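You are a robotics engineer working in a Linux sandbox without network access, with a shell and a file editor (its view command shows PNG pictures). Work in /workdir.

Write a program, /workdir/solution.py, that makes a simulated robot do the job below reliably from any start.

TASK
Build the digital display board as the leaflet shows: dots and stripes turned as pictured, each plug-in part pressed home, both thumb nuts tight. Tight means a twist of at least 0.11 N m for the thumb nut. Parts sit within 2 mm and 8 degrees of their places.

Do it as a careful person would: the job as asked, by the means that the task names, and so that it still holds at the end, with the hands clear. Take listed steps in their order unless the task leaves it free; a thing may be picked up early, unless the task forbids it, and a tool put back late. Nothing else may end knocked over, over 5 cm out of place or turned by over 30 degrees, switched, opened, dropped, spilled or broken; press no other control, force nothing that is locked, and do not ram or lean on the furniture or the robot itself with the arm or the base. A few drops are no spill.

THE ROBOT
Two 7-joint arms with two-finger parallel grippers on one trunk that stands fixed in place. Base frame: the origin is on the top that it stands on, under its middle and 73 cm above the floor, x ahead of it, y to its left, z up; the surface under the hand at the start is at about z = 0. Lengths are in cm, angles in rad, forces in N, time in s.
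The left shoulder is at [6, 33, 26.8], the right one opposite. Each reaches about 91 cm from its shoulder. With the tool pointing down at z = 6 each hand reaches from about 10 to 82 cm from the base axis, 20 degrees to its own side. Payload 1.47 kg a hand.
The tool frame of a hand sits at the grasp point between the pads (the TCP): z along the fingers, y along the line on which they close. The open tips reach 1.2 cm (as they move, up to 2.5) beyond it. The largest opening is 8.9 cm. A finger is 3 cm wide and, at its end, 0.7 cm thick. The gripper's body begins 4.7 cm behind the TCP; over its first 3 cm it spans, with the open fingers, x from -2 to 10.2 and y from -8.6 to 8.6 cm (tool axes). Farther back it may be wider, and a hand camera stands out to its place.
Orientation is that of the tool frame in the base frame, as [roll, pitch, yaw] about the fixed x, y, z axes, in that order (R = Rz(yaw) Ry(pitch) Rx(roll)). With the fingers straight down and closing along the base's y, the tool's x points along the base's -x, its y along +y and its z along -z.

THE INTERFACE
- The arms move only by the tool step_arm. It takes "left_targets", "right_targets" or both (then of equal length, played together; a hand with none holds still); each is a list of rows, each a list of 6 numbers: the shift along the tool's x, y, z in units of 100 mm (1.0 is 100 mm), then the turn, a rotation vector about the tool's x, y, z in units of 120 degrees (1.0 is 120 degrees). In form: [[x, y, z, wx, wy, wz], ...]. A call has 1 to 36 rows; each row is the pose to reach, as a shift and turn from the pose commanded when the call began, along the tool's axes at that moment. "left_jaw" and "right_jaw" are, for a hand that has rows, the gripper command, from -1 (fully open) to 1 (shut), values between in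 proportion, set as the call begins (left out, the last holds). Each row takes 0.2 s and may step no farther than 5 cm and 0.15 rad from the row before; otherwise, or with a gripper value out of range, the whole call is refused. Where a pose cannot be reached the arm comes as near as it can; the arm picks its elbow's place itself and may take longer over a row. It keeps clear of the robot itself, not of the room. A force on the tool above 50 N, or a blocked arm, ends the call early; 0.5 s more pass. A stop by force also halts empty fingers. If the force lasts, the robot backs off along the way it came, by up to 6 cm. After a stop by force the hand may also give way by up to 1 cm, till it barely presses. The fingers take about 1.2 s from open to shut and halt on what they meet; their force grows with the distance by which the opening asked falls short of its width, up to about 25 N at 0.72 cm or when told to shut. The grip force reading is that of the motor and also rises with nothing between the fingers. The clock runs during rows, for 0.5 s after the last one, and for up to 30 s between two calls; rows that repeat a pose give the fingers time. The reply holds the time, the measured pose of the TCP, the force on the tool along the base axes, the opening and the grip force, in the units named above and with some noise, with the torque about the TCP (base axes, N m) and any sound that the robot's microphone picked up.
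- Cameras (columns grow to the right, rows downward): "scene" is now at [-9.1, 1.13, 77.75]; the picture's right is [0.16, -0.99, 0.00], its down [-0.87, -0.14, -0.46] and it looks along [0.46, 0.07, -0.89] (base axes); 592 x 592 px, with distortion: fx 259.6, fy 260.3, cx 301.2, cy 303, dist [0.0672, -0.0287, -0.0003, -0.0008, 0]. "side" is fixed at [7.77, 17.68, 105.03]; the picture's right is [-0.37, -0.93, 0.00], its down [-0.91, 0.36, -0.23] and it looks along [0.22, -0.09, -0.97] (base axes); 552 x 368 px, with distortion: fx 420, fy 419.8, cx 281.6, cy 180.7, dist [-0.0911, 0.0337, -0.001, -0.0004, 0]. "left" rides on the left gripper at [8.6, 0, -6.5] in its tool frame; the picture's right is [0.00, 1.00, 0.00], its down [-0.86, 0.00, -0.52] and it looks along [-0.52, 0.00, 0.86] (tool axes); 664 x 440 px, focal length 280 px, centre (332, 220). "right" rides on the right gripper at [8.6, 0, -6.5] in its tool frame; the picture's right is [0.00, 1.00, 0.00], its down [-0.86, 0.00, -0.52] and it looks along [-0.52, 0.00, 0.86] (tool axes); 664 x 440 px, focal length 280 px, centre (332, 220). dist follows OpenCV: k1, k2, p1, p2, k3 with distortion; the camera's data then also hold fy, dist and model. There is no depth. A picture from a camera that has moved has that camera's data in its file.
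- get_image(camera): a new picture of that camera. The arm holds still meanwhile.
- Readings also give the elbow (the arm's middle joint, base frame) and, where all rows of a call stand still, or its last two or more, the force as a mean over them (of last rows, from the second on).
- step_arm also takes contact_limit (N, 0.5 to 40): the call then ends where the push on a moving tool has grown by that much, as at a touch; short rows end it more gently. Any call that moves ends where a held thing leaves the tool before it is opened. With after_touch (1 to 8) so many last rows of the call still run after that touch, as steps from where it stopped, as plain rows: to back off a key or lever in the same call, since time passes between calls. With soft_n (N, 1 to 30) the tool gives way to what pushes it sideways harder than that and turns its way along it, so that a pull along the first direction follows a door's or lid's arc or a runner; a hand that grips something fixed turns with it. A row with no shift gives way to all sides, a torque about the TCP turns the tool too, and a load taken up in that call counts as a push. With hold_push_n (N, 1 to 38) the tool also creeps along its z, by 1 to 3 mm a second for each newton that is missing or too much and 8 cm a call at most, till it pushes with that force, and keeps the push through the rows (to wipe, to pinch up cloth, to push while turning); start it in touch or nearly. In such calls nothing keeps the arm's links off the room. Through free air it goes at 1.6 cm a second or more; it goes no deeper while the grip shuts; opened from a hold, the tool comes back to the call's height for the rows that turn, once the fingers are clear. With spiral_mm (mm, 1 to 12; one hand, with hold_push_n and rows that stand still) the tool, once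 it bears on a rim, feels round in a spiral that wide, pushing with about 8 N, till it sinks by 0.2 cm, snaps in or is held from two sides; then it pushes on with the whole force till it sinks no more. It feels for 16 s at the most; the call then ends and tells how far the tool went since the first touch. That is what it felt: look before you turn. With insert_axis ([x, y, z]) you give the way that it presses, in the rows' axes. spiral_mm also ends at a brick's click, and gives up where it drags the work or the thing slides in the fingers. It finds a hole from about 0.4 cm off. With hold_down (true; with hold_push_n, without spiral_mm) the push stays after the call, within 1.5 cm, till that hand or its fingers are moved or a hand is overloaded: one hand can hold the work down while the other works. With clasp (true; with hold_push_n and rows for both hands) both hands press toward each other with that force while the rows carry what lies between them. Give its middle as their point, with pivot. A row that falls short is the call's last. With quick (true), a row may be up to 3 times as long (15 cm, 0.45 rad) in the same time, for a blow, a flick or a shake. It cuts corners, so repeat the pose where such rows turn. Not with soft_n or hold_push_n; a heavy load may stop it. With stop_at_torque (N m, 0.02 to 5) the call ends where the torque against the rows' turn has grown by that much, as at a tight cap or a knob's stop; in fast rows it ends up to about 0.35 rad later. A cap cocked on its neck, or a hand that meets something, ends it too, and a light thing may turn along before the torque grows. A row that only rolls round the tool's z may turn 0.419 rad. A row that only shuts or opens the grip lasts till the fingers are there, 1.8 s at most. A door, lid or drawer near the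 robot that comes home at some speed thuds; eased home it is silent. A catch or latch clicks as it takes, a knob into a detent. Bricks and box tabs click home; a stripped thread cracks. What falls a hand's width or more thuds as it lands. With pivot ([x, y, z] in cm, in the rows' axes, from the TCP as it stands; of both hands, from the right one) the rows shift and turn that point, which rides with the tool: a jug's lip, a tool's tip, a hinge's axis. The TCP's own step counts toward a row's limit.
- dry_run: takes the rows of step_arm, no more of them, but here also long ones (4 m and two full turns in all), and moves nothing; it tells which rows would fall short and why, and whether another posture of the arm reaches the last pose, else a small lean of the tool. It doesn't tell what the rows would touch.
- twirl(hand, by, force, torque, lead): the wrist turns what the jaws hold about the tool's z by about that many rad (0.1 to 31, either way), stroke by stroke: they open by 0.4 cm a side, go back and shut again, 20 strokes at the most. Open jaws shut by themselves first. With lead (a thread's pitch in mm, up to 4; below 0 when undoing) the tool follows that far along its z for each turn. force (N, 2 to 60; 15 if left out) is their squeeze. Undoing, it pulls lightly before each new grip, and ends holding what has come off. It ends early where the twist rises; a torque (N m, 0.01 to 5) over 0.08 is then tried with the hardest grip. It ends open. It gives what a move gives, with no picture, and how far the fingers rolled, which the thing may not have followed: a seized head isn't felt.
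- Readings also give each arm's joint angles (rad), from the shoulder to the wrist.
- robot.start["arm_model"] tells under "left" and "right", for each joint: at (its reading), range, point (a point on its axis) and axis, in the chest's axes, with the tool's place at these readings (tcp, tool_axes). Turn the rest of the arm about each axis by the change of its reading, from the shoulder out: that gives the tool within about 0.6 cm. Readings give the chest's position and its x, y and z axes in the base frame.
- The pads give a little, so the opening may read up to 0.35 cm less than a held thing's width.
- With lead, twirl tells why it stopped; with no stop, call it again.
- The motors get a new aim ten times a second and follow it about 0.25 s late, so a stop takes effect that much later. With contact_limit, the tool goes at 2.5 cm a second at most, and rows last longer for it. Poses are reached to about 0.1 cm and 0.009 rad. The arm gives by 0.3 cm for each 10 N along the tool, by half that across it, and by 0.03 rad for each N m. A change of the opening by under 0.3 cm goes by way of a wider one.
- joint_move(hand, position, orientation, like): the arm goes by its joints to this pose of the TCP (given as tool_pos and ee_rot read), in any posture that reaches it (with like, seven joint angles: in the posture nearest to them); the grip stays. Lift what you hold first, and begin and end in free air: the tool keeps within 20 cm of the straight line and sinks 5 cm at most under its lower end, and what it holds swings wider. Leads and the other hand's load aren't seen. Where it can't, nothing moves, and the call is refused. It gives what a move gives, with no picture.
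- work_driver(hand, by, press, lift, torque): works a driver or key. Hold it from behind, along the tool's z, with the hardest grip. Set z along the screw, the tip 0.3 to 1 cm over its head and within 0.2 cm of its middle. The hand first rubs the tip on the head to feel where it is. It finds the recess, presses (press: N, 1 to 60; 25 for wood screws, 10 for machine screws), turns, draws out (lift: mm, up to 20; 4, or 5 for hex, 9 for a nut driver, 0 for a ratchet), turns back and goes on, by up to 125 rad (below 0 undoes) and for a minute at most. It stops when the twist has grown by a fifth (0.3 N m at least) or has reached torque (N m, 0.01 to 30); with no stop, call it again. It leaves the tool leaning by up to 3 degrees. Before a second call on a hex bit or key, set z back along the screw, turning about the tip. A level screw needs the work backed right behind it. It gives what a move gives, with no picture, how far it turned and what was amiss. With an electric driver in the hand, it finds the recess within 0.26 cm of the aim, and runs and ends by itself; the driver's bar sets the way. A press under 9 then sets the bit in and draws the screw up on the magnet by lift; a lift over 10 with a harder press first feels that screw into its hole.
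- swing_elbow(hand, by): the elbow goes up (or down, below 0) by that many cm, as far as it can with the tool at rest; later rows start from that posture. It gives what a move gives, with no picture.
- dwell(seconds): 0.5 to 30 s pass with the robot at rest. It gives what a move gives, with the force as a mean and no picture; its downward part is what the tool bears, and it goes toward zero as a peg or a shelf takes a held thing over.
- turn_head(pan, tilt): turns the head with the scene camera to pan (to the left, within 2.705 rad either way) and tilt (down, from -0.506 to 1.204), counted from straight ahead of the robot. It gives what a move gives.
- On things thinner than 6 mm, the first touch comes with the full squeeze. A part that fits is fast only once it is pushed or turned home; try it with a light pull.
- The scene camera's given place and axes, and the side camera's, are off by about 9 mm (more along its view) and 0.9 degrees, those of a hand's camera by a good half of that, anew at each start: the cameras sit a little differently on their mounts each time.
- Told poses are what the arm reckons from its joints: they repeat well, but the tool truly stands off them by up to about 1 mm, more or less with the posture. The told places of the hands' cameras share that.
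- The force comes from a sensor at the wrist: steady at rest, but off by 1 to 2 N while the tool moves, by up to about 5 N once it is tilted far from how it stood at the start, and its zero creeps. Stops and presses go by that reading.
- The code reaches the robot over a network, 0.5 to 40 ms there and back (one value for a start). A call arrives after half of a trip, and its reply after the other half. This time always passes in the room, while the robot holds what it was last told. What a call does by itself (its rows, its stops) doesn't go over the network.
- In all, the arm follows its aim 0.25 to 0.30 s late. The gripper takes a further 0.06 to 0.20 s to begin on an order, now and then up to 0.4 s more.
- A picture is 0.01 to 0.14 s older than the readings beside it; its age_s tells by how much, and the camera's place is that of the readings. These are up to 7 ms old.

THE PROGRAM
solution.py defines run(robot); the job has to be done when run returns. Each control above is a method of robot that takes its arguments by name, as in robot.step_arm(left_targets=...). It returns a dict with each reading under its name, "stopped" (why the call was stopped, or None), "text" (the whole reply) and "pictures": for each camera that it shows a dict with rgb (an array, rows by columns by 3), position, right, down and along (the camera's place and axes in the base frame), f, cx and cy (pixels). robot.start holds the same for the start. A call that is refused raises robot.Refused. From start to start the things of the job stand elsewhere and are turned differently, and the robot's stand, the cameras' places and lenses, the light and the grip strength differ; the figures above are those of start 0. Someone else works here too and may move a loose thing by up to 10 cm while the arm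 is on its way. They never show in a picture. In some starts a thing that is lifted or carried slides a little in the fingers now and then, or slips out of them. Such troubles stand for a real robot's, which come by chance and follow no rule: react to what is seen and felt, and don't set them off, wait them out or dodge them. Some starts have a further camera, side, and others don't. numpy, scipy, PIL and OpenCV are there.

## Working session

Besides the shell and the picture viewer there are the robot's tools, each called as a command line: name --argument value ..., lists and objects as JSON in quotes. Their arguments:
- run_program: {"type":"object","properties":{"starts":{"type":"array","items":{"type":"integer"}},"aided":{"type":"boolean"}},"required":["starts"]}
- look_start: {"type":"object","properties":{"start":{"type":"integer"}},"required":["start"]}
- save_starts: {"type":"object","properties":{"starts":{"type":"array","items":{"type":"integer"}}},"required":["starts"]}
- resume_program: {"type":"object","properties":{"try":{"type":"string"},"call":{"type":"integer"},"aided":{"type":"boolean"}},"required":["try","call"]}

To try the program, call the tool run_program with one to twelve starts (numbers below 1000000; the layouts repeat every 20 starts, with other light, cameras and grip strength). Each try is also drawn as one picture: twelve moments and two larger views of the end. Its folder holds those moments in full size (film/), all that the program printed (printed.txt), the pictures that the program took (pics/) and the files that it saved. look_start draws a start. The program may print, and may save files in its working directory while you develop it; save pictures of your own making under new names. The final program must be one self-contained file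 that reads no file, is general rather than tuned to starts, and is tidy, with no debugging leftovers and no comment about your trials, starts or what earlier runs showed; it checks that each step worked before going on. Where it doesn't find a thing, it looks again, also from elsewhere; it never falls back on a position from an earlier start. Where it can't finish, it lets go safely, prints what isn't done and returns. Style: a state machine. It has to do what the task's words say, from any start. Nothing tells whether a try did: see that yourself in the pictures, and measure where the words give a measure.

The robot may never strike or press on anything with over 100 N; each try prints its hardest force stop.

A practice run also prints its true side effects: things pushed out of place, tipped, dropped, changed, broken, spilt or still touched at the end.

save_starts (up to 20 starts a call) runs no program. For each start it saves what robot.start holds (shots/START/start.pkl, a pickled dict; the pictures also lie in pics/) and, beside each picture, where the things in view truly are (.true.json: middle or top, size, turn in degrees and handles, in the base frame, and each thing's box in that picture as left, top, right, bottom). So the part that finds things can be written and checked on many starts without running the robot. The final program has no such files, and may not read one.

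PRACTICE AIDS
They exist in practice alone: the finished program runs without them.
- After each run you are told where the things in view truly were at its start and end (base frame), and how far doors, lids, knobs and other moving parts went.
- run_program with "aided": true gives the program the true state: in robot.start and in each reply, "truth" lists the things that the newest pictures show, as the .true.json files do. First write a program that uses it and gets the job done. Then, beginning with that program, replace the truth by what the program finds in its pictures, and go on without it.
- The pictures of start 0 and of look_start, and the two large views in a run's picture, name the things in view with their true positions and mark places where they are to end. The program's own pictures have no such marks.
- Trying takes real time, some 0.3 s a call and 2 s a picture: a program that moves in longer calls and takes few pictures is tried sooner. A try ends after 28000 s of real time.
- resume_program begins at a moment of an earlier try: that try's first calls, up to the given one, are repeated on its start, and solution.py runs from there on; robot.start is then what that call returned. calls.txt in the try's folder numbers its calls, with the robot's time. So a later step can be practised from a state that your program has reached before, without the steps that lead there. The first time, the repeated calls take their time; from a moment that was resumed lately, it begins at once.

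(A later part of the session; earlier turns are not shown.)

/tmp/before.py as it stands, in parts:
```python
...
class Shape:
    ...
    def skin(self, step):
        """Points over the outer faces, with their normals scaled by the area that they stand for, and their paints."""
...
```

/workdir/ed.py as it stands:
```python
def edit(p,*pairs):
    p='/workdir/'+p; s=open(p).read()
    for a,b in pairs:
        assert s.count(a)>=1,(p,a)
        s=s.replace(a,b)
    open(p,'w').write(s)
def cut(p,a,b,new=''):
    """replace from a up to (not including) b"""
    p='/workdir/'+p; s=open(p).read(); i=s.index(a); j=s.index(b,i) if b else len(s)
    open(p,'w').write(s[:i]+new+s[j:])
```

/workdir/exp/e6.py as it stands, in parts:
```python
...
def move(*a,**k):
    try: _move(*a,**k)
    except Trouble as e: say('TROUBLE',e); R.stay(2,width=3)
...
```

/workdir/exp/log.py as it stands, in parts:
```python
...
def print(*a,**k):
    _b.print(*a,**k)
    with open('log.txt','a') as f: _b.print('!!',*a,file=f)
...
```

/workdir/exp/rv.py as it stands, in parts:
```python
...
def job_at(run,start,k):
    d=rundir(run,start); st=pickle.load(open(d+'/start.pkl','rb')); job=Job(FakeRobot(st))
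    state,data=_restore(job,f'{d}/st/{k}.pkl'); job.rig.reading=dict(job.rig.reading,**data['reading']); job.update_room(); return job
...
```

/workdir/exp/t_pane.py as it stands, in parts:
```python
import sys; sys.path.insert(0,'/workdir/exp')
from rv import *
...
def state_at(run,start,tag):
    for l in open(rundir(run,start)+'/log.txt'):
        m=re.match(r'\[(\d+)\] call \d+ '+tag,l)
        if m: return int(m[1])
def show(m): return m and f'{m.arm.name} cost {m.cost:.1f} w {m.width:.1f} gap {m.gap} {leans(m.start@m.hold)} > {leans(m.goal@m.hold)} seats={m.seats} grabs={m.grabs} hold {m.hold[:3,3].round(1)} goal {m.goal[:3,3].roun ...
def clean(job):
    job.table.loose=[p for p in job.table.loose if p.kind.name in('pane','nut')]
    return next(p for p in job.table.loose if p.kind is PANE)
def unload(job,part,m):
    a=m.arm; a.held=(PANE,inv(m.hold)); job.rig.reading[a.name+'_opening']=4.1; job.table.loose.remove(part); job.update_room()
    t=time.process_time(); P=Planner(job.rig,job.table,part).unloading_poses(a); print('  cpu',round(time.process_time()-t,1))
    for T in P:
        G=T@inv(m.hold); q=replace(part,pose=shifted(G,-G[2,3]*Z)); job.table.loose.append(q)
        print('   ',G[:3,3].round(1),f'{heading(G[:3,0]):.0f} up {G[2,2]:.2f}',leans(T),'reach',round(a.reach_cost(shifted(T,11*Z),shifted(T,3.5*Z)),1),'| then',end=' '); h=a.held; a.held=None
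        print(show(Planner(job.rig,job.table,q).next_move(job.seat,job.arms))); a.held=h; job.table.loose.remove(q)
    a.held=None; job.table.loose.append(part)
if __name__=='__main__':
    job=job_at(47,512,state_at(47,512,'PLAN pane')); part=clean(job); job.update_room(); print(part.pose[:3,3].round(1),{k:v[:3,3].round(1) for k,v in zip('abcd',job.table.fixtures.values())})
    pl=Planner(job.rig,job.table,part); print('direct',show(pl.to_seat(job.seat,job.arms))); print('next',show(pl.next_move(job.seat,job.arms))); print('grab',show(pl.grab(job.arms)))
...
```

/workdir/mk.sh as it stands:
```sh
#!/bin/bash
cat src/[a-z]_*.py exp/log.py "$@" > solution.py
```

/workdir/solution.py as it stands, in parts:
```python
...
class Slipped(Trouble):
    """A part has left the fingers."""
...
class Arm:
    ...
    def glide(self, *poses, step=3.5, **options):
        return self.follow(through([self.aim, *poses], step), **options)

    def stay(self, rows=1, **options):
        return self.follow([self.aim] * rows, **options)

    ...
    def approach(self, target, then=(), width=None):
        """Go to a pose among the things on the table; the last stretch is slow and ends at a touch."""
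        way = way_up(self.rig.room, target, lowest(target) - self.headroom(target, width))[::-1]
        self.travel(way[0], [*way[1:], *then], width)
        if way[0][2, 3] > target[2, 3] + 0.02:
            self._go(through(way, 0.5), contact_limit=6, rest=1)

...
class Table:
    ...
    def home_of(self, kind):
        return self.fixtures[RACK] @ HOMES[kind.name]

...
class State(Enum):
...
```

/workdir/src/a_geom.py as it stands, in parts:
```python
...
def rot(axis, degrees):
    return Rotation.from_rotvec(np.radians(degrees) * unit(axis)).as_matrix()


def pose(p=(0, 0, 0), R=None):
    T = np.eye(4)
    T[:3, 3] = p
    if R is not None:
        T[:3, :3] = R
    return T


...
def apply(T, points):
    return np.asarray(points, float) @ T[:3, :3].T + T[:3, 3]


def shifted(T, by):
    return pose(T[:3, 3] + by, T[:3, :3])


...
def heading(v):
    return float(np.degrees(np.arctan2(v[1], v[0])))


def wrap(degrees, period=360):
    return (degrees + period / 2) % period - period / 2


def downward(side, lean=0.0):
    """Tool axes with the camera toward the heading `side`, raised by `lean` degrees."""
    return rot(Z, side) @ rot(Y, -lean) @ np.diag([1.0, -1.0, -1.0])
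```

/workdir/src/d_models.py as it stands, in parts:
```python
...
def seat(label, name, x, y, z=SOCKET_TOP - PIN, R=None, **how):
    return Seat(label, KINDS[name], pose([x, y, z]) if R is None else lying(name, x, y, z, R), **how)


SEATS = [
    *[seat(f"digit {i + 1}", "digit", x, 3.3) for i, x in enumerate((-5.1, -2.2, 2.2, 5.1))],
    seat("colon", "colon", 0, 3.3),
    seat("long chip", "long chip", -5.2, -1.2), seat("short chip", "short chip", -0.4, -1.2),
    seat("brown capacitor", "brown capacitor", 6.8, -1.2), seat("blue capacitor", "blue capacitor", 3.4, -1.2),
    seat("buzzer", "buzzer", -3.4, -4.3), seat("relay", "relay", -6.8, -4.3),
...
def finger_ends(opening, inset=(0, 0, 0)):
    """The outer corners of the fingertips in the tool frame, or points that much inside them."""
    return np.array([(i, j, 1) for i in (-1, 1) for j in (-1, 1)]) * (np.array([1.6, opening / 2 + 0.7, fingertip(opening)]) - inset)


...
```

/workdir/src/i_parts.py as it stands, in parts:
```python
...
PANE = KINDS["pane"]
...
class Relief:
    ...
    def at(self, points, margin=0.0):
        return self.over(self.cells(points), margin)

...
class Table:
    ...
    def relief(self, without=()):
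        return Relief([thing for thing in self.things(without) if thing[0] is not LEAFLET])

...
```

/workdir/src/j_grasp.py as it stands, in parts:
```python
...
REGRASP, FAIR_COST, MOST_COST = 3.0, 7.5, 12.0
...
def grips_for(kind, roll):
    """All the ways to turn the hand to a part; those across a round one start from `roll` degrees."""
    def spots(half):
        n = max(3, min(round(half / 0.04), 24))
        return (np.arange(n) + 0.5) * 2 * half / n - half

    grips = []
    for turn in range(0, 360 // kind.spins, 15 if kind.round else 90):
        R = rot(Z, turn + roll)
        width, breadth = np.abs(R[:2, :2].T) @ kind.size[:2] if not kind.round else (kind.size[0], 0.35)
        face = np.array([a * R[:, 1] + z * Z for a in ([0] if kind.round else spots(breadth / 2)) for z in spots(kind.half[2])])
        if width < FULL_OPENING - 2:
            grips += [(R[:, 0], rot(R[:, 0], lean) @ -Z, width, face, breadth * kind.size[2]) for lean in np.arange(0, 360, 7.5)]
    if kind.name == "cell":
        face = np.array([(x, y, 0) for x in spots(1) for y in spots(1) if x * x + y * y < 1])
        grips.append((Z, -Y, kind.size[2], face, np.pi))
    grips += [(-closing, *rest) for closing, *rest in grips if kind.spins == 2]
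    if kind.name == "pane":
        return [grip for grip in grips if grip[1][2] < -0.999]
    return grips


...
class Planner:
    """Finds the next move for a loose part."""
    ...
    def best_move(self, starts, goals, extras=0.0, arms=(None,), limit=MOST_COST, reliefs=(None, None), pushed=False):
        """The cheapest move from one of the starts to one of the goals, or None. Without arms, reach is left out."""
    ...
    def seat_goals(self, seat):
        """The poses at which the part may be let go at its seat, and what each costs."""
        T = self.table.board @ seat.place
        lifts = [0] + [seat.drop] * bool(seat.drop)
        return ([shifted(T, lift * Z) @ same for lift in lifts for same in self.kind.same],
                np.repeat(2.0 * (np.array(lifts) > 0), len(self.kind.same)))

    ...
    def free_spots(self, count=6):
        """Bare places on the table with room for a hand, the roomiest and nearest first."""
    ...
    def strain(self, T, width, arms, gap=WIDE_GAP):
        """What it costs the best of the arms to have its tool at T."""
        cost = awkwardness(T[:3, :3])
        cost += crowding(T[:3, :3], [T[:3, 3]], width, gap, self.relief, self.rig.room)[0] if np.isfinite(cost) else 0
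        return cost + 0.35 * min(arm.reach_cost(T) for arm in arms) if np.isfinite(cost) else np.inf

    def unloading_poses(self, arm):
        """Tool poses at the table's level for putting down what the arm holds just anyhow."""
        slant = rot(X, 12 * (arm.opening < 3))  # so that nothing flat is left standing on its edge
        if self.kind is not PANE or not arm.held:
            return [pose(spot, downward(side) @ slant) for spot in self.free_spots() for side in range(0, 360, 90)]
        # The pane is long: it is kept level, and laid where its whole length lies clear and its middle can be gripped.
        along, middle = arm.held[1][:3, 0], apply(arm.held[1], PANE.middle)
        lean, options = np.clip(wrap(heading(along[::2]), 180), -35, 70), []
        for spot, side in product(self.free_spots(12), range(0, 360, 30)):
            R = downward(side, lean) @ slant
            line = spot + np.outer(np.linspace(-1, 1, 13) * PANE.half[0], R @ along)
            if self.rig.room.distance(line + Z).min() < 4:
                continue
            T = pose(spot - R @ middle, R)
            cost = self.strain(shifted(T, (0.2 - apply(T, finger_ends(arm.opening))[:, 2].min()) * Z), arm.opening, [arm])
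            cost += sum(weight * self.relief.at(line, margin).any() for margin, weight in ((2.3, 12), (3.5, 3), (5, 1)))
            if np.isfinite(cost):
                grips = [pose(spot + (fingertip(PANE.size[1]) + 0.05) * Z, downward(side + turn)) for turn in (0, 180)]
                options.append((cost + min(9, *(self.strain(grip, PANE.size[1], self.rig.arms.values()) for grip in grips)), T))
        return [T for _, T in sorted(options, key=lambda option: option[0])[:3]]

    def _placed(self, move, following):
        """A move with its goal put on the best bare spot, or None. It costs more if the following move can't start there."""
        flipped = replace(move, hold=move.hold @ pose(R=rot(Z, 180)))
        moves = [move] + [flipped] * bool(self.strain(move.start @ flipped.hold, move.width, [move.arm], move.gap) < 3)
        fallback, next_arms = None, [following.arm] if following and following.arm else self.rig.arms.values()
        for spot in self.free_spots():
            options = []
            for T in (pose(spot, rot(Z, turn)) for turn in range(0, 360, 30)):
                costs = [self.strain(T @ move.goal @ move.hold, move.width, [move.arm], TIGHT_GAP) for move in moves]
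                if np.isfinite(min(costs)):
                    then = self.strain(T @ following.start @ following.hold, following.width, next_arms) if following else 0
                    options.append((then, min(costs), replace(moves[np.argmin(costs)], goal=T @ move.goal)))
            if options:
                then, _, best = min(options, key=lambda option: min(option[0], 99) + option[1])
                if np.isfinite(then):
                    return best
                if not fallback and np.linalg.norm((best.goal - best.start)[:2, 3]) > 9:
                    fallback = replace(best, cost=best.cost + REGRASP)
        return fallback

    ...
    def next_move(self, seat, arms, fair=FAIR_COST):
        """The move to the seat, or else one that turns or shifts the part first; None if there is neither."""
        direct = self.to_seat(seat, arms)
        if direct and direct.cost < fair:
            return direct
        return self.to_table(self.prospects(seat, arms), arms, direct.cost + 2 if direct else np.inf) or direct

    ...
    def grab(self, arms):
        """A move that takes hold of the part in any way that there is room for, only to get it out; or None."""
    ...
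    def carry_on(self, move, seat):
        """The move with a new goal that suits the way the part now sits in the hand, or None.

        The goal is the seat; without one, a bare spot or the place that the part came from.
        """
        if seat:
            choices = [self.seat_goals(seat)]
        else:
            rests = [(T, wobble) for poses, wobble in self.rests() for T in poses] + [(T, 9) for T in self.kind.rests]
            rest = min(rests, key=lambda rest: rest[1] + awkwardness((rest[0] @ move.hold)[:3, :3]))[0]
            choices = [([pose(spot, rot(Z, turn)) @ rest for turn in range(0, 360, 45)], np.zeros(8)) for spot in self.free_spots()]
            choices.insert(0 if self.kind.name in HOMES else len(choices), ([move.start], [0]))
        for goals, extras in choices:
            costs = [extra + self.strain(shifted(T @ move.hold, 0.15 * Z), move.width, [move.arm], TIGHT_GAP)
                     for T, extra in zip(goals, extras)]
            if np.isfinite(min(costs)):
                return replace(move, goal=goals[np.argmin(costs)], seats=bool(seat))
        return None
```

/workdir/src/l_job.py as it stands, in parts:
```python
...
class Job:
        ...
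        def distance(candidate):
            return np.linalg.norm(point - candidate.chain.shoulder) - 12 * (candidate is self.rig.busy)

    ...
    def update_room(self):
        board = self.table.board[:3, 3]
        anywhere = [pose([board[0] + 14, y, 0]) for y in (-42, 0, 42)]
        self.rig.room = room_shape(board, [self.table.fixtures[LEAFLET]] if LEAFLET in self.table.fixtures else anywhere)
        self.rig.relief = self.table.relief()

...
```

```bash
cd /workdir && cat > /tmp/e.py <<'EOF'
import sys; sys.path.insert(0,'/workdir')
from ed import *
cut('src/j_grasp.py','    def unloading_poses','    def _placed','''    def lies_clear(self, T, margin=0.5):
        """Whether the part at the pose T on a bare spot keeps a margin from other things; only the pane is too long to be sure of it."""
        points = apply(T, PANE.body.skin(0.5)[0])
        return self.kind is not PANE or (not self.relief.at(points, margin).any() and self.rig.room.distance(points).min() > margin + 1)

    def unloading_poses(self, arm):
        """Tool poses at the table's level for putting down what the arm holds just anyhow."""
        slant = rot(X, 12 * (arm.opening < 3))  # so that nothing flat is left standing on its edge
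        if self.kind is not PANE or not arm.held:
            return [pose(spot, downward(side) @ slant) for spot in self.free_spots() for side in range(0, 360, 90)]
        # The pane is kept level, and laid where it lies clear and can be taken straight to its seat.
        along, middle = arm.held[1][:3, 0], apply(arm.held[1], PANE.middle)
        lean, options = np.clip(wrap(heading(along[::2]), 180), -35, 70), []
        goals = self.seat_goals(next(seat for seat in SEATS if seat.kind is PANE))
        for spot, side in product(self.free_spots(12), range(0, 360, 30)):
            R = downward(side, lean) @ slant
            T, flat = pose(spot - R @ middle, R), pose(spot, rot(Z, heading(R @ along)))
            lowered = shifted(T, (0.2 - apply(T, finger_ends(arm.opening))[:, 2].min()) * Z)
            cost = self.strain(lowered, arm.opening, [arm]) if self.lies_clear(flat) else np.inf
            if np.isfinite(cost):
                onward = self.best_move([flat @ same for same in PANE.same], *goals, self.rig.arms.values(), pushed=True)
                options.append((cost + 2 * (not self.lies_clear(flat, 2)) + (onward.cost if onward else 2 * MOST_COST), T))
        options.sort(key=lambda option: option[0])
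        return [T for cost, T in options[:4] if cost < options[0][0] + 4]

''')
edit('src/j_grasp.py',('''                if np.isfinite(min(costs)):
                    then =''','''                if np.isfinite(min(costs)) and self.lies_clear(T @ move.goal):
                    then ='''),
('''            choices = [([pose(spot, rot(Z, turn)) @ rest for turn in range(0, 360, 45)], np.zeros(8)) for spot in self.free_spots()]
''','''            places = [[pose(spot, rot(Z, turn)) @ rest for turn in range(0, 360, 45)] for spot in self.free_spots()]
            choices = [(goals, [0 if self.lies_clear(T) else np.inf for T in goals]) for goals in places]
'''),('grip[1][2] < -0.999]','grip[1][2] < -0.95]'))
EOF
./py /tmp/e.py; cat > exp/t_pane2.py <<'EOF'
from t_pane import *
def report(job,part):
    job.update_room(); t=time.process_time(); pl=Planner(job.rig,job.table,part); d=pl.next_move(job.seat,job.arms); print('  next',show(d),round(time.process_time()-t,1)); return pl,d
for run,s in [(47,x) for x in (512,513,514,515,517,518)]+[(49,x) for x in range(600,612)]:
    k=state_at(run,s,'PLAN pane')
    if k is None: continue
    job=job_at(run,s,k); part=clean(job); print(s,end=''); report(job,part)
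job=job_at(47,512,state_at(47,512,'PLAN pane')); part=clean(job)
for p,h in (([32.8,-23.5,0],-86),([33,-24,0],-80),([32.5,-26,0],-90)):
    part.pose=pose(p,rot(Z,h)); pl,d=report(job,part); m=pl.grab(job.arms); print('  grab',show(m))
    if m: unload(job,part,m)
job=job_at(49,608,165); part=clean(job); home=part.pose
for a,dy,dz in ((20,-2.6,-0.2),(-20,-2.6,-0.2),(25,-2.8,-0.1),(-25,-2.8,-0.1)):
    part.pose=home@pose([0,dy,dz],rot(X,a)); part.leaning=True; pl,d=report(job,part); m=pl.grab(job.arms); print('  grab',show(m))
    if m: unload(job,part,m)
EOF
time ./py exp/t_pane2.py; sed -n 215,226p src/d_models.py
```

```text
512  next right cost 2.5 w 4.2 gap 0.45 -93/7/0 > 90/7/0 seats=True grabs=False hold [ 0.3 -0.   2. ] goal [26.2 -2.7  3.3] -90 0.7
513  next right cost 1.1 w 4.2 gap 0.45 84/0/0 > 90/0/0 seats=True grabs=False hold [0.  0.  2.2] goal [ 36.3 -12.7   3.3] -90 0.1
514  next left cost 1.5 w 4.2 gap 0.45 -86/0/0 > 90/0/0 seats=True grabs=False hold [0.  0.  2.2] goal [36.3  2.2  3.3] -90 0.1
515  next right cost 1.1 w 4.2 gap 0.45 91/0/0 > 90/0/0 seats=True grabs=False hold [0.  0.  2.2] goal [31.3 -7.8  3.3] -90 0.1
517  next right cost 1.1 w 4.2 gap 0.45 74/0/0 > 90/0/0 seats=True grabs=False hold [0.  0.  2.2] goal [36.3  2.3  3.3] -90 0.1
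518  next right cost 1.1 w 4.2 gap 0.45 89/0/0 > 90/0/0 seats=True grabs=False hold [0.  0.  2.2] goal [36.3 -7.7  3.3] -90 0.1
600  next left cost 1.1 w 4.2 gap 0.45 90/0/0 > 90/0/0 seats=True grabs=False hold [0.  0.  2.2] goal [36.2  2.3  3.3] -90 0.1
601  next right cost 1.1 w 4.2 gap 0.45 90/0/0 > 90/0/0 seats=True grabs=False hold [0.  0.  2.2] goal [31.3 -2.7  3.3] -90 0.1
602  next right cost 1.7 w 4.2 gap 0.45 90/0/0 > 90/0/0 seats=True grabs=False hold [0.  0.  2.2] goal [26.3 -7.7  3.3] -90 0.2
603  next right cost 1.6 w 4.2 gap 0.45 86/0/0 > 90/0/0 seats=True grabs=False hold [0.  0.  2.2] goal [36.3 -7.7  3.3] -90 0.2
604  next right cost 1.1 w 4.2 gap 0.45 91/0/0 > 90/0/0 seats=True grabs=False hold [0.  0.  2.2] goal [36.2 -2.7  3.3] -90 0.1
605  next left cost 1.1 w 4.2 gap 0.45 -69/0/0 > 90/0/0 seats=True grabs=False hold [0.  0.  2.2] goal [36.3  2.2  3.3] -90 0.1
606  next right cost 1.1 w 4.2 gap 0.45 90/0/0 > 90/0/0 seats=True grabs=False hold [0.  0.  2.2] goal [36.3 -2.7  3.3] -90 0.1
607  next right cost 1.1 w 4.2 gap 0.45 90/0/0 > 90/0/0 seats=True grabs=False hold [0.  0.  2.2] goal [26.3 -7.7  3.3] -90 0.1
608  next right cost 1.1 w 4.2 gap 0.45 89/0/0 > 90/0/0 seats=True grabs=False hold [0.  0.  2.2] goal [36.4 -2.7  3.3] -90 0.2
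609  next right cost 1.1 w 4.2 gap 0.45 87/0/0 > 90/0/0 seats=True grabs=False hold [0.  0.  2.2] goal [31.3 -2.8  3.3] -90 0.2
610  next right cost 1.1 w 4.2 gap 0.45 75/0/0 > 90/0/0 seats=True grabs=False hold [0.  0.  2.2] goal [36.3 -7.6  3.3] -90 0.1
611  next left cost 1.1 w 4.2 gap 0.45 90/0/0 > 90/0/0 seats=True grabs=False hold [0.  0.  2.2] goal [36.3  2.2  3.3] -90 0.1
  next left cost 17.1 w 4.2 gap 0.45 -86/0/0 > 180/0/0 seats=False grabs=False hold [-3.8  0.   2.4] goal [ 25.  -18.5   0. ] 180 2.3
  grab left cost 4.7 w 4.2 gap 0.15 94/0/0 > 94/0/0 seats=False grabs=True hold [-7.1  0.   2.3] goal [ 32.8 -23.5   0. ] -86
  cpu 1.2
    [ 34.  -33.5  -0.1] -90 up 1.00 90/0/0 reach 2.5 | then right cost 3.4 w 4.2 gap 0.45 90/0/0 > 90/0/0 seats=True grabs=False hold [0.  0.  2.4] goal [26.2 -2.7  3.3] -90
  next left cost 17.5 w 4.2 gap 0.45 -80/0/0 > 180/0/0 seats=False grabs=False hold [ 5.  -0.   2.4] goal [ 25.  -18.5   0. ] 0 1.9
  grab right cost 4.7 w 4.2 gap 0.15 -80/0/0 > -80/0/0 seats=False grabs=True hold [7.1 0.  2.3] goal [ 33. -24.   0.] -80
  cpu 1.3
    [ 34.  -42.5  -0.1] -90 up 1.00 -90/0/0 reach 0.0 | then right cost 3.4 w 4.2 gap 0.45 90/0/0 > 90/0/0 seats=True grabs=False hold [0.  0.  2.4] goal [26.2 -2.7  3.3] -90
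    [ 34.  -42.5  -0.1] 60 up 1.00 60/0/0 reach 0.0 | then right cost 3.4 w 4.2 gap 0.45 -120/0/0 > 90/0/0 seats=True grabs=False hold [0.  0.  2.4] goal [26.2 -2.7  3.3] -90
    [ 34.  -42.5  -0.1] -120 up 1.00 -120/0/0 reach 0.0 | then right cost 3.4 w 4.2 gap 0.45 60/0/0 > 90/0/0 seats=True grabs=False hold [0.  0.  2.4] goal [26.2 -2.7  3.3] -90
    [ 34.  -42.5  -0.1] 90 up 1.00 90/0/0 reach 0.0 | then right cost 3.4 w 4.2 gap 0.45 -90/0/0 > 90/0/0 seats=True grabs=False hold [0.  0.  2.4] goal [26.2 -2.7  3.3] -90
  next left cost 18.0 w 4.2 gap 0.45 -90/0/0 > 180/0/0 seats=False grabs=False hold [-6.4  0.   2.4] goal [ 25.  -18.5   0. ] 180 1.7
  grab left cost 4.7 w 4.2 gap 0.15 90/0/0 > 90/0/0 seats=False grabs=True hold [-7.1  0.   2.3] goal [ 32.5 -26.    0. ] -90
  cpu 1.2
    [ 34.  -33.5  -0.1] -90 up 1.00 90/0/0 reach 2.5 | then right cost 3.4 w 4.2 gap 0.45 90/0/0 > 90/0/0 seats=True grabs=False hold [0.  0.  2.4] goal [26.2 -2.7  3.3] -90
  next None 0.2
  grab right cost 3.0 w 4.0 gap 0.15 -91/-0/-0 > -91/-0/-0 seats=False grabs=True hold [-1.3  0.5  1.6] goal [ 35.5 -27.4   1.8] -91
  cpu 7.4
    [ 38.5 -44.   -0.1] 30 up 0.94 30/0/0 reach 0.0 | then None
    [ 38.5 -44.   -0.1] -180 up 0.94 180/0/0 reach 0.0 | then None
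    [ 38.5 -44.   -0.1] 0 up 0.94 0/0/0 reach 0.0 | then None
    [ 38.5 -44.   -0.1] -150 up 0.94 -150/0/0 reach 0.0 | then None
  next None 0.2
  grab right cost 3.0 w 4.0 gap 0.15 -91/0/0 > -91/0/0 seats=False grabs=True hold [-1.3 -0.5  1.6] goal [ 35.5 -27.4   1.8] -91
  cpu 7.2
    [ 38.5 -44.   -0.1] 30 up 0.94 30/0/0 reach 0.0 | then None
    [ 38.5 -44.   -0.1] -180 up 0.94 180/0/0 reach 0.0 | then None
    [ 38.5 -44.   -0.1] 0 up 0.94 0/0/0 reach 0.0 | then None
    [ 38.5 -44.   -0.1] -150 up 0.94 -150/0/0 reach 0.0 | then None
  next None 0.2
  grab right cost 3.1 w 3.9 gap 0.15 -91/-0/0 > -91/-0/0 seats=False grabs=True hold [-1.3  0.6  1.5] goal [ 35.3 -27.4   1.9] -91
  cpu 7.6
    [ 38.5 -44.   -0.1] 30 up 0.91 30/0/0 reach 0.0 | then None
    [ 38.5 -44.1  -0.1] -180 up 0.91 180/0/0 reach 0.0 | then None
    [ 38.5 -43.9  -0.1] 0 up 0.91 0/0/0 reach 0.0 | then None
    [ 38.5 -44.   -0.1] -150 up 0.91 -150/0/0 reach 0.0 | then None
  next None 0.2
  grab right cost 3.1 w 3.9 gap 0.15 -91/0/-0 > -91/0/-0 seats=False grabs=True hold [-1.3 -0.6  1.5] goal [ 35.3 -27.4   1.9] -91
  cpu 7.7
    [ 38.5 -44.   -0.1] 30 up 0.91 30/0/0 reach 0.0 | then None
    [ 38.5 -43.9  -0.1] -180 up 0.91 180/0/0 reach 0.0 | then None
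    [ 38.5 -44.1  -0.1] 0 up 0.91 0/0/0 reach 0.0 | then None
    [ 38.5 -44.   -0.1] -150 up 0.91 -150/0/0 reach 0.0 | then None
    solids = [block(19, 13.6, 1.0, "pine"), block(2.9, 1.1, 0.8, "pine", x=5.4, y=-4.8, z=1)]
    for i in (-1, 1):
        solids += [block(0.75, 3.2, 1.0, "pine", x=5.5 * i, y=4.2, z=1), block(0.35, 1.25, 0.9, "pine", x=0.45 + i, y=-4.8, z=1),
                   disc(0.3, 0.8, "pine", x=-5.4 + 1.8 * i, y=-0.6, z=1, n=6)]
    return Shape(solids, 0.3)


BOARD, FOAM, RACK = board_shape(), foam_shape(), rack_shape()
LEAFLET = Shape([prism([(0, 0), (22, 0), (22, 34), (20, 34)], -21, 21, "print").moved(pose(R=rot(X, 90)))], 0.5)
FULL_RACK = Shape(RACK.solids + [KINDS["pane"].solids[0].moved(HOMES["pane"])], 0.3)


real	0m50.144s
user	0m49.214s
sys	0m1.438s
```

```bash
cd /workdir && cat > exp/pane.py <<'EOF'
_Job=Job
class Job(_Job):
    k=None; stage=0
    def on_survey(s):
        if s.k is None:
            s.k=int(1e4*abs(s.rig.robot.start['pictures']['left']['rgb'].mean()))%4
            first=('left spacer','right spacer','pane'); SEATS[:]=[x for x in SEATS if x.label in first]+[x for x in SEATS if x.label not in first]
        return super().on_survey()
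    def on_choose(s):
        if len(s.table.seated)>=3: return State.FINISH
        return super().on_choose()
    def on_seat(s):
        m=s.move; a=m.arm
        if s.seat.label=='pane' and s.stage<2 and not (s.stage==0 and m.start[0,3]<28):
            s.stage+=1; home=s.table.home_of(PANE); G=min((home@x for x in PANE.same),key=lambda G:np.linalg.norm((G-m.start)[:3,:3]))
            off=[0,-2.3,1.0] if s.stage==1 else [(-5,-7,-4,-2)[s.k],(5.8,4,6.5,5)[s.k],4]
            T=shifted(G@m.hold,home[:3,:3]@off); print('drop',s.k,off)
            with suppress(NoWay):
                a.approach(T,[T]); held=a.held
                a.held=None; a.stay(3,width=a.opening+1.2); a.glide(shifted(a.aim,3*Z)); a.stay(3,width=0); a.held=held; raise Slipped(a)
        return super().on_seat()
EOF
./mk.sh exp/pane.py; python3 -c "import ast;ast.parse(open('/workdir/solution.py').read())"
```

```text
(no output)
```

run_program --starts '[12,8,6,2,11,15]' --aided true

```text
start 12: the program ran to its end; ended at 267 s after 159 calls; force stops 0; side effects: none; picture: runs/052_start12/film.png
truly, at the start (base frame, cm): coin cell middle [17.8, -36.1, 2.0], turned -94.0 degrees; white spacer middle [32.5, -41.9, 0.9], turned 9.0 degrees; white spacer middle [14.5, -16.2, 0.9], turned -32.0 degrees; red window pane middle [27.1, -31.3, 2.1], turned -94.0 degrees; digit module middle [15.1, 13.5, 0.7], turned 79.0 degrees; digit module middle [34.2, 13.3, 0.7], turned -18.0 degrees; digit module middle [22.0, 26.2, 1.8], turned -148.0 degrees; digit module middle [17.6, 32.0, 1.2], turned -118.0 degrees; colon module middle [22.4, 14.0, 1.5], turned -178.0 degrees; long chip middle [22.4, 41.4, 0.5], turned 177.0 degrees; short chip middle [32.8, 5.3,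 0.5], turned 67.0 degrees; blue capacitor middle [26.7, 28.9, 1.6], turned -26.0 degrees; brown capacitor middle [25.9, 34.0, 0.5], turned 70.0 degrees; orange relay middle [11.3, 20.8, 1.0], turned 69.0 degrees; buzzer module middle [13.2, -10.6, 0.8], turned -51.0 degrees; white fuse middle [18.0, -31.2, 2.0], turned -94.0 degrees
truly, at the end (base frame, cm): coin cell middle [17.8, -36.1, 2.0], turned -94.0 degrees; white spacer middle [26.3, 5.2, 2.4], turned -164.0 degrees; white spacer middle [26.3, -10.6, 2.4], turned -50.0 degrees; red window pane middle [26.3, -2.6, 3.4], turned 90.0 degrees; digit module middle [15.1, 13.5, 0.7], turned 79.0 degrees; digit module middle [34.2, 13.3, 0.7], turned -18.0 degrees; digit module middle [22.0, 26.2, 1.8], turned -148.0 degrees; digit module middle [17.6, 32.0, 1.2], turned -118.0 degrees; colon module middle [22.4, 14.0, 1.5], turned -178.0 degrees; long chip middle [22.4, 41.4, 0.5], turned 177.0 degrees; short chip middle [32.8, 5.3, 0.5], turned 67.0 degrees; blue capacitor middle [26.7, 28.9, 1.6], turned -26.0 degrees; brown capacitor middle [25.9, 34.0, 0.5], turned 70.0 degrees; orange relay middle [11.3, 20.8, 1.0], turned 69.0 degrees; buzzer module middle [13.2, -10.6, 0.8], turned -51.0 degrees; white fuse middle [18.0, -31.2, 2.0], turned -94.0 degrees
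Not done: digit 1, digit 2, digit 3, digit 4, colon, long chip, short chip, brown capacitor, blue capacitor, buzzer, relay, fuse, cell, red cap, yellow cap, left nut, right nut
t 267.2 pics 35 cpu 46 MB 399

start 8: the program ran to its end; ended at 448 s after 247 calls; force stops 0; side effects: none; picture: runs/052_start8/film.png
truly, at the start (base frame, cm): coin cell middle [29.0, -32.7, 2.0], turned -91.0 degrees; white spacer middle [23.0, -12.7, 0.9], turned 95.0 degrees; white spacer middle [19.5, -27.0, 0.9], turned 170.0 degrees; red window pane middle [38.1, -27.5, 2.1], turned -91.0 degrees; digit module middle [29.8, 35.7, 0.7], turned 21.0 degrees; digit module middle [45.8, 34.4, 0.7], turned -178.0 degrees; digit module middle [33.5, 11.7, 0.9], turned 112.0 degrees; digit module middle [43.4, 13.0, 0.7], turned -16.0 degrees; colon module middle [22.3, 0.2, 0.7], turned -79.0 degrees; long chip middle [24.8, 13.6, 0.5], turned -87.0 degrees; short chip middle [44.4, 18.6, 0.5], turned 90.0 degrees; blue capacitor middle [38.7, 34.5, 0.7], turned -121.0 degrees; brown capacitor middle [23.6, 9.8, 0.5], turned 10.0 degrees; orange relay middle [22.1, 30.0, 1.0], turned -9.0 degrees; buzzer module middle [42.0, -6.6, 0.8], turned 110.0 degrees; white fuse middle [29.0, -27.8, 2.0], turned -91.0 degrees
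truly, at the end (base frame, cm): coin cell middle [29.0, -32.7, 2.0], turned -91.0 degrees; white spacer middle [36.3, 5.2, 2.4], turned -80.0 degrees; white spacer middle [36.3, -10.7, 2.4], turned -176.0 degrees; red window pane middle [36.4, -2.8, 3.4], turned 90.0 degrees; digit module middle [29.8, 35.7, 0.7], turned 21.0 degrees; digit module middle [45.8, 34.4, 0.7], turned -178.0 degrees; digit module middle [33.5, 11.7, 0.9], turned 112.0 degrees; digit module middle [43.4, 13.0, 0.7], turned -16.0 degrees; colon module middle [22.3, 0.2, 0.7], turned -79.0 degrees; long chip middle [24.8, 13.6, 0.5], turned -87.0 degrees; short chip middle [44.4, 18.6, 0.5], turned 90.0 degrees; blue capacitor middle [38.7, 34.5, 0.7], turned -121.0 degrees; brown capacitor middle [23.6, 9.8, 0.5], turned 10.0 degrees; orange relay middle [22.1, 30.0, 1.0], turned -9.0 degrees; buzzer module middle [42.0, -6.6, 0.8], turned 110.0 degrees; white fuse middle [29.0, -27.8, 2.0], turned -91.0 degrees
drop 3 [0, -2.3, 1.0]
pane: the part slipped out of the fingers
pane: the part slipped out of the fingers
drop 3 [-2, 5, 4]
pane: the part slipped out of the fingers
Not done: digit 1, digit 2, digit 3, digit 4, colon, long chip, short chip, brown capacitor, blue capacitor, buzzer, relay, fuse, cell, red cap, yellow cap, left nut, right nut
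t 448.4 pics 56 cpu 70 MB 397

start 6: the program ran to its end; ended at 805 s after 430 calls; force stops 0; side effects: none; picture: runs/052_start6/film.png
truly, at the start (base frame, cm): coin cell middle [29.8, -33.6, 2.0], turned -90.0 degrees; white spacer middle [43.3, 9.0, 0.9], turned 133.0 degrees; white spacer middle [13.9, -10.0, 0.9], turned 32.0 degrees; red window pane middle [38.8, -28.2, 2.1], turned -90.0 degrees; digit module middle [22.2, 12.5, 0.7], turned -121.0 degrees; digit module middle [23.6, 21.4, 0.7], turned 125.0 degrees; digit module middle [38.5, 35.2, 0.7], turned -8.0 degrees; digit module middle [28.0, -15.5, 0.7], turned 74.0 degrees; colon module middle [43.6, 24.8, 0.7], turned -50.0 degrees; long chip middle [46.9, -0.4, 0.5], turned -134.0 degrees; short chip middle [21.4, 0.3, 0.5], turned -93.0 degrees; blue capacitor middle [45.2, 30.4, 0.6], turned 48.0 degrees; brown capacitor middle [25.9, 26.9, 0.5], turned 158.0 degrees; orange relay middle [34.4, 33.7, 1.0], turned -178.0 degrees; buzzer module middle [45.4, 4.8, 0.8], turned -146.0 degrees; white fuse middle [29.7, -28.7, 2.0], turned -90.0 degrees
truly, at the end (base frame, cm): coin cell middle [29.7, -33.7, 2.0], turned -90.0 degrees; white spacer middle [36.3, 5.1, 2.4], turned -37.0 degrees; white spacer middle [36.3, -10.7, 2.4], turned 40.0 degrees; red window pane middle [36.3, -2.8, 3.4], turned -90.0 degrees; digit module middle [22.2, 12.5, 0.7], turned -121.0 degrees; digit module middle [23.6, 21.4, 0.7], turned 125.0 degrees; digit module middle [38.5, 35.2, 0.7], turned -8.0 degrees; digit module middle [28.0, -15.5, 0.7], turned 74.0 degrees; colon module middle [43.6, 24.8, 0.7], turned -50.0 degrees; long chip middle [46.9, -0.4, 0.5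], turned -134.0 degrees; short chip middle [21.4, 0.3, 0.5], turned -93.0 degrees; brown capacitor middle [25.9, 26.9, 0.5], turned 158.0 degrees; orange relay middle [34.4, 33.7, 1.0], turned -178.0 degrees; buzzer module middle [45.4, 4.8, 0.8], turned -146.0 degrees; white fuse middle [29.7, -28.8, 2.0], turned -90.0 degrees; red button cap middle [20.5, -6.4, 0.5], turned 101.0 degrees
drop 3 [0, -2.3, 1.0]
pane: the part slipped out of the fingers
pane: the part slipped out of the fingers
drop 3 [-2, 5, 4]
pane: the part slipped out of the fingers
pane: the right arm finds no free way to [ 47.5 -27.1   7.4]
pane: the fingers shut to 0.0 cm instead of 4.2
pane: the part slipped out of the fingers
pane: the fingers shut to 0.0 cm instead of 4.2
pane: the fingers met something on their way down
pane: the fingers shut to 0.0 cm instead of 4.2
pane: the fingers shut to 0.0 cm instead of 4.2
pane: the fingers shut to 0.0 cm instead of 4.2
pane: the part slipped out of the fingers
pane: the left arm did not get through: stopped in row 1 (left hand): the held thing left the tool; the commanded pose is now the measured one
pane: the fingers shut to 0.8 cm instead of 4.2
Not done: digit 1, digit 2, digit 3, digit 4, colon, long chip, short chip, brown capacitor, blue capacitor, buzzer, relay, fuse, cell, red cap, yellow cap, left nut, right nut
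t 805.1 pics 94 cpu 119 MB 399

start 2: the program ran to its end; ended at 646 s after 394 calls; force stops 0; side effects: none; picture: runs/052_start2/film.png
truly, at the start (base frame, cm): coin cell middle [19.8, -38.6, 2.0], turned -90.0 degrees; white spacer middle [33.5, -9.0, 0.9], turned -105.0 degrees; white spacer middle [33.6, -20.2, 0.9], turned -118.0 degrees; red window pane middle [28.8, -33.3, 2.1], turned -90.0 degrees; digit module middle [11.8, 13.6, 0.7], turned -40.0 degrees; digit module middle [32.7, 10.0, 0.9], turned -173.0 degrees; digit module middle [23.8, 14.2, 1.8], turned -176.0 degrees; digit module middle [30.5, 29.4, 0.7], turned 174.0 degrees; colon module middle [17.5, 32.2, 0.7], turned -112.0 degrees; long chip middle [39.4, 18.7, 0.5], turned -15.0 degrees; short chip middle [13.3, 6.9, 0.5], turned -94.0 degrees; blue capacitor middle [25.1, 28.1, 0.7], turned 84.0 degrees; brown capacitor middle [19.0, -22.3, 0.5], turned 62.0 degrees; orange relay middle [14.3, 19.2, 0.8], turned 59.0 degrees; buzzer module middle [35.5, 4.1, 0.8], turned 94.0 degrees; white fuse middle [19.7, -33.7, 2.0], turned -90.0 degrees
truly, at the end (base frame, cm): coin cell middle [19.8, -38.6, 2.0], turned -90.0 degrees; white spacer middle [26.3, 0.1, 2.4], turned -30.0 degrees; white spacer middle [26.2, -15.7, 2.4], turned -142.0 degrees; red window pane middle [26.3, -7.7, 3.4], turned -90.0 degrees; digit module middle [11.8, 13.6, 0.7], turned -40.0 degrees; digit module middle [32.7, 10.0, 0.9], turned -173.0 degrees; digit module middle [23.8, 14.2, 1.8], turned -176.0 degrees; digit module middle [30.5, 29.4, 0.7], turned 174.0 degrees; colon module middle [17.5, 32.2, 0.7], turned -112.0 degrees; long chip middle [39.4, 18.7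, 0.5], turned -15.0 degrees; short chip middle [13.3, 6.9, 0.5], turned -94.0 degrees; blue capacitor middle [25.1, 28.1, 0.7], turned 84.0 degrees; brown capacitor middle [19.0, -22.3, 0.5], turned 62.0 degrees; orange relay middle [14.3, 19.2, 0.8], turned 59.0 degrees; buzzer module middle [35.5, 4.1, 0.8], turned 94.0 degrees; white fuse middle [19.7, -33.8, 2.0], turned -90.0 degrees
left spacer: the part slipped out of the fingers
right spacer: the fingers met something on their way down
right spacer: the fingers met something on their way down
drop 2 [0, -2.3, 1.0]
Not done: digit 1, digit 2, digit 3, digit 4, colon, long chip, short chip, brown capacitor, blue capacitor, buzzer, relay, fuse, cell, red cap, yellow cap, left nut, right nut
t 645.9 pics 61 cpu 73 MB 400

start 11: the program ran to its end; ended at 773 s after 405 calls; force stops 0; side effects: none; picture: runs/052_start11/film.png
truly, at the start (base frame, cm): coin cell middle [29.8, -28.6, 2.0], turned -90.0 degrees; white spacer middle [38.6, -36.2, 0.9], turned -125.0 degrees; white spacer middle [48.0, -19.4, 0.9], turned -173.0 degrees; red window pane middle [38.8, -23.3, 2.1], turned -90.0 degrees; digit module middle [21.6, 31.5, 0.7], turned -99.0 degrees; digit module middle [25.1, 37.7, 0.7], turned 6.0 degrees; digit module middle [23.1, 0.3, 0.7], turned 47.0 degrees; digit module middle [43.2, 16.2, 0.7], turned -13.0 degrees; colon module middle [24.0, 10.1, 0.7], turned -125.0 degrees; long chip middle [14.7, 20.8, 0.5], turned 81.0 degrees; short chip middle [43.4, 24.6, 0.5], turned 99.0 degrees; blue capacitor middle [37.3, 33.9, 2.5], turned 83.0 degrees; brown capacitor middle [30.5, 27.7, 1.9], turned 165.0 degrees; orange relay middle [43.4, 31.7, 1.0], turned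 110.0 degrees; buzzer module middle [42.8, 41.4, 0.8], turned 109.0 degrees; white fuse middle [29.7, -23.7, 2.0], turned -90.0 degrees
truly, at the end (base frame, cm): coin cell middle [29.8, -28.6, 2.0], turned -90.0 degrees; white spacer middle [36.3, 10.2, 2.4], turned 64.0 degrees; white spacer middle [36.3, -5.7, 2.4], turned 134.0 degrees; red window pane middle [36.3, 2.2, 3.4], turned 90.0 degrees; digit module middle [21.6, 31.5, 0.7], turned -99.0 degrees; digit module middle [25.1, 37.7, 0.7], turned 6.0 degrees; digit module middle [23.1, 0.3, 0.7], turned 47.0 degrees; digit module middle [43.2, 16.2, 0.7], turned -13.0 degrees; colon module middle [24.0, 10.1, 0.7], turned -125.0 degrees; long chip middle [14.7, 20.8, 0.5], turned 81.0 degrees; short chip middle [43.4, 24.6, 0.5], turned 99.0 degrees; blue capacitor middle [37.3, 33.9, 2.5], turned 83.0 degrees; brown capacitor middle [30.5, 27.7, 1.9], turned 165.0 degrees; orange relay middle [43.4, 31.7, 1.0], turned 110.0 degrees; buzzer module middle [42.8, 41.4, 0.8], turned 109.0 degrees; white fuse middle [29.7, -23.7, 2.0], turned -90.0 degrees
right spacer: the part slipped out of the fingers
drop 3 [0, -2.3, 1.0]
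pane: the part slipped out of the fingers
drop 3 [-2, 5, 4]
pane: the part slipped out of the fingers
pane: the part slipped out of the fingers
pane: the part slipped out of the fingers
pane: the part slipped out of the fingers
Not done: digit 1, digit 2, digit 3, digit 4, colon, long chip, short chip, brown capacitor, blue capacitor, buzzer, relay, fuse, cell, red cap, yellow cap, left nut, right nut
t 772.6 pics 82 cpu 113 MB 400

start 15: the program ran to its end; ended at 572 s after 314 calls; force stops 0; side effects: none; picture: runs/052_start15/film.png
truly, at the start (base frame, cm): coin cell middle [25.9, -40.5, 2.0], turned -89.0 degrees; white spacer middle [11.3, -9.9, 0.9], turned -176.0 degrees; white spacer middle [13.0, -24.6, 0.9], turned -138.0 degrees; red window pane middle [34.8, -35.0, 2.1], turned -89.0 degrees; digit module middle [34.0, 5.9, 1.2], turned -141.0 degrees; digit module middle [15.6, 8.1, 0.7], turned 35.0 degrees; digit module middle [37.4, 30.1, 0.7], turned -47.0 degrees; digit module middle [19.3, 14.4, 0.7], turned -23.0 degrees; colon module middle [43.3, 20.1, 0.7], turned 163.0 degrees; long chip middle [44.9, 26.7, 0.5], turned 6.0 degrees; short chip middle [43.6, -5.5, 0.5], turned -55.0 degrees; blue capacitor middle [37.2, -9.4, 0.7], turned 115.0 degrees; brown capacitor middle [32.4, 33.3, 0.5], turned -59.0 degrees; orange relay middle [37.1, -16.3, 1.0], turned -63.0 degrees; buzzer module middle [17.6, -18.2, 0.8], turned 158.0 degrees; white fuse middle [25.8, -35.6, 2.0], turned -89.0 degrees
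truly, at the end (base frame, cm): coin cell middle [25.9, -40.5, 2.0], turned -89.0 degrees; white spacer middle [31.3, 0.2, 2.4], turned 16.0 degrees; white spacer middle [31.3, -15.7, 2.4], turned 89.0 degrees; red window pane middle [31.3, -7.7, 3.4], turned 90.0 degrees; digit module middle [34.0, 5.9, 1.2], turned -141.0 degrees; digit module middle [15.6, 8.1, 0.7], turned 35.0 degrees; digit module middle [37.4, 30.1, 0.7], turned -47.0 degrees; digit module middle [19.3, 14.4, 0.7], turned -23.0 degrees; colon module middle [43.3, 20.1, 0.7], turned 163.0 degrees; long chip middle [44.9, 26.7, 0.5], turned 6.0 degrees; short chip middle [43.6, -5.5, 0.5], turned -55.0 degrees; blue capacitor middle [37.2, -9.4, 0.7], turned 115.0 degrees; brown capacitor middle [32.4, 33.3, 0.5], turned -59.0 degrees; orange relay middle [37.1, -16.3, 1.0], turned -63.0 degrees; buzzer module middle [17.6, -18.2, 0.8], turned 158.0 degrees; white fuse middle [25.8, -35.6, 2.0], turned -89.0 degrees
drop 1 [0, -2.3, 1.0]
pane: the part slipped out of the fingers
drop 1 [-7, 4, 4]
pane: the part slipped out of the fingers
pane: the part slipped out of the fingers
Not done: digit 1, digit 2, digit 3, digit 4, colon, long chip, short chip, brown capacitor, blue capacitor, buzzer, relay, fuse, cell, red cap, yellow cap, left nut, right nut
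t 571.8 pics 62 cpu 78 MB 406
```

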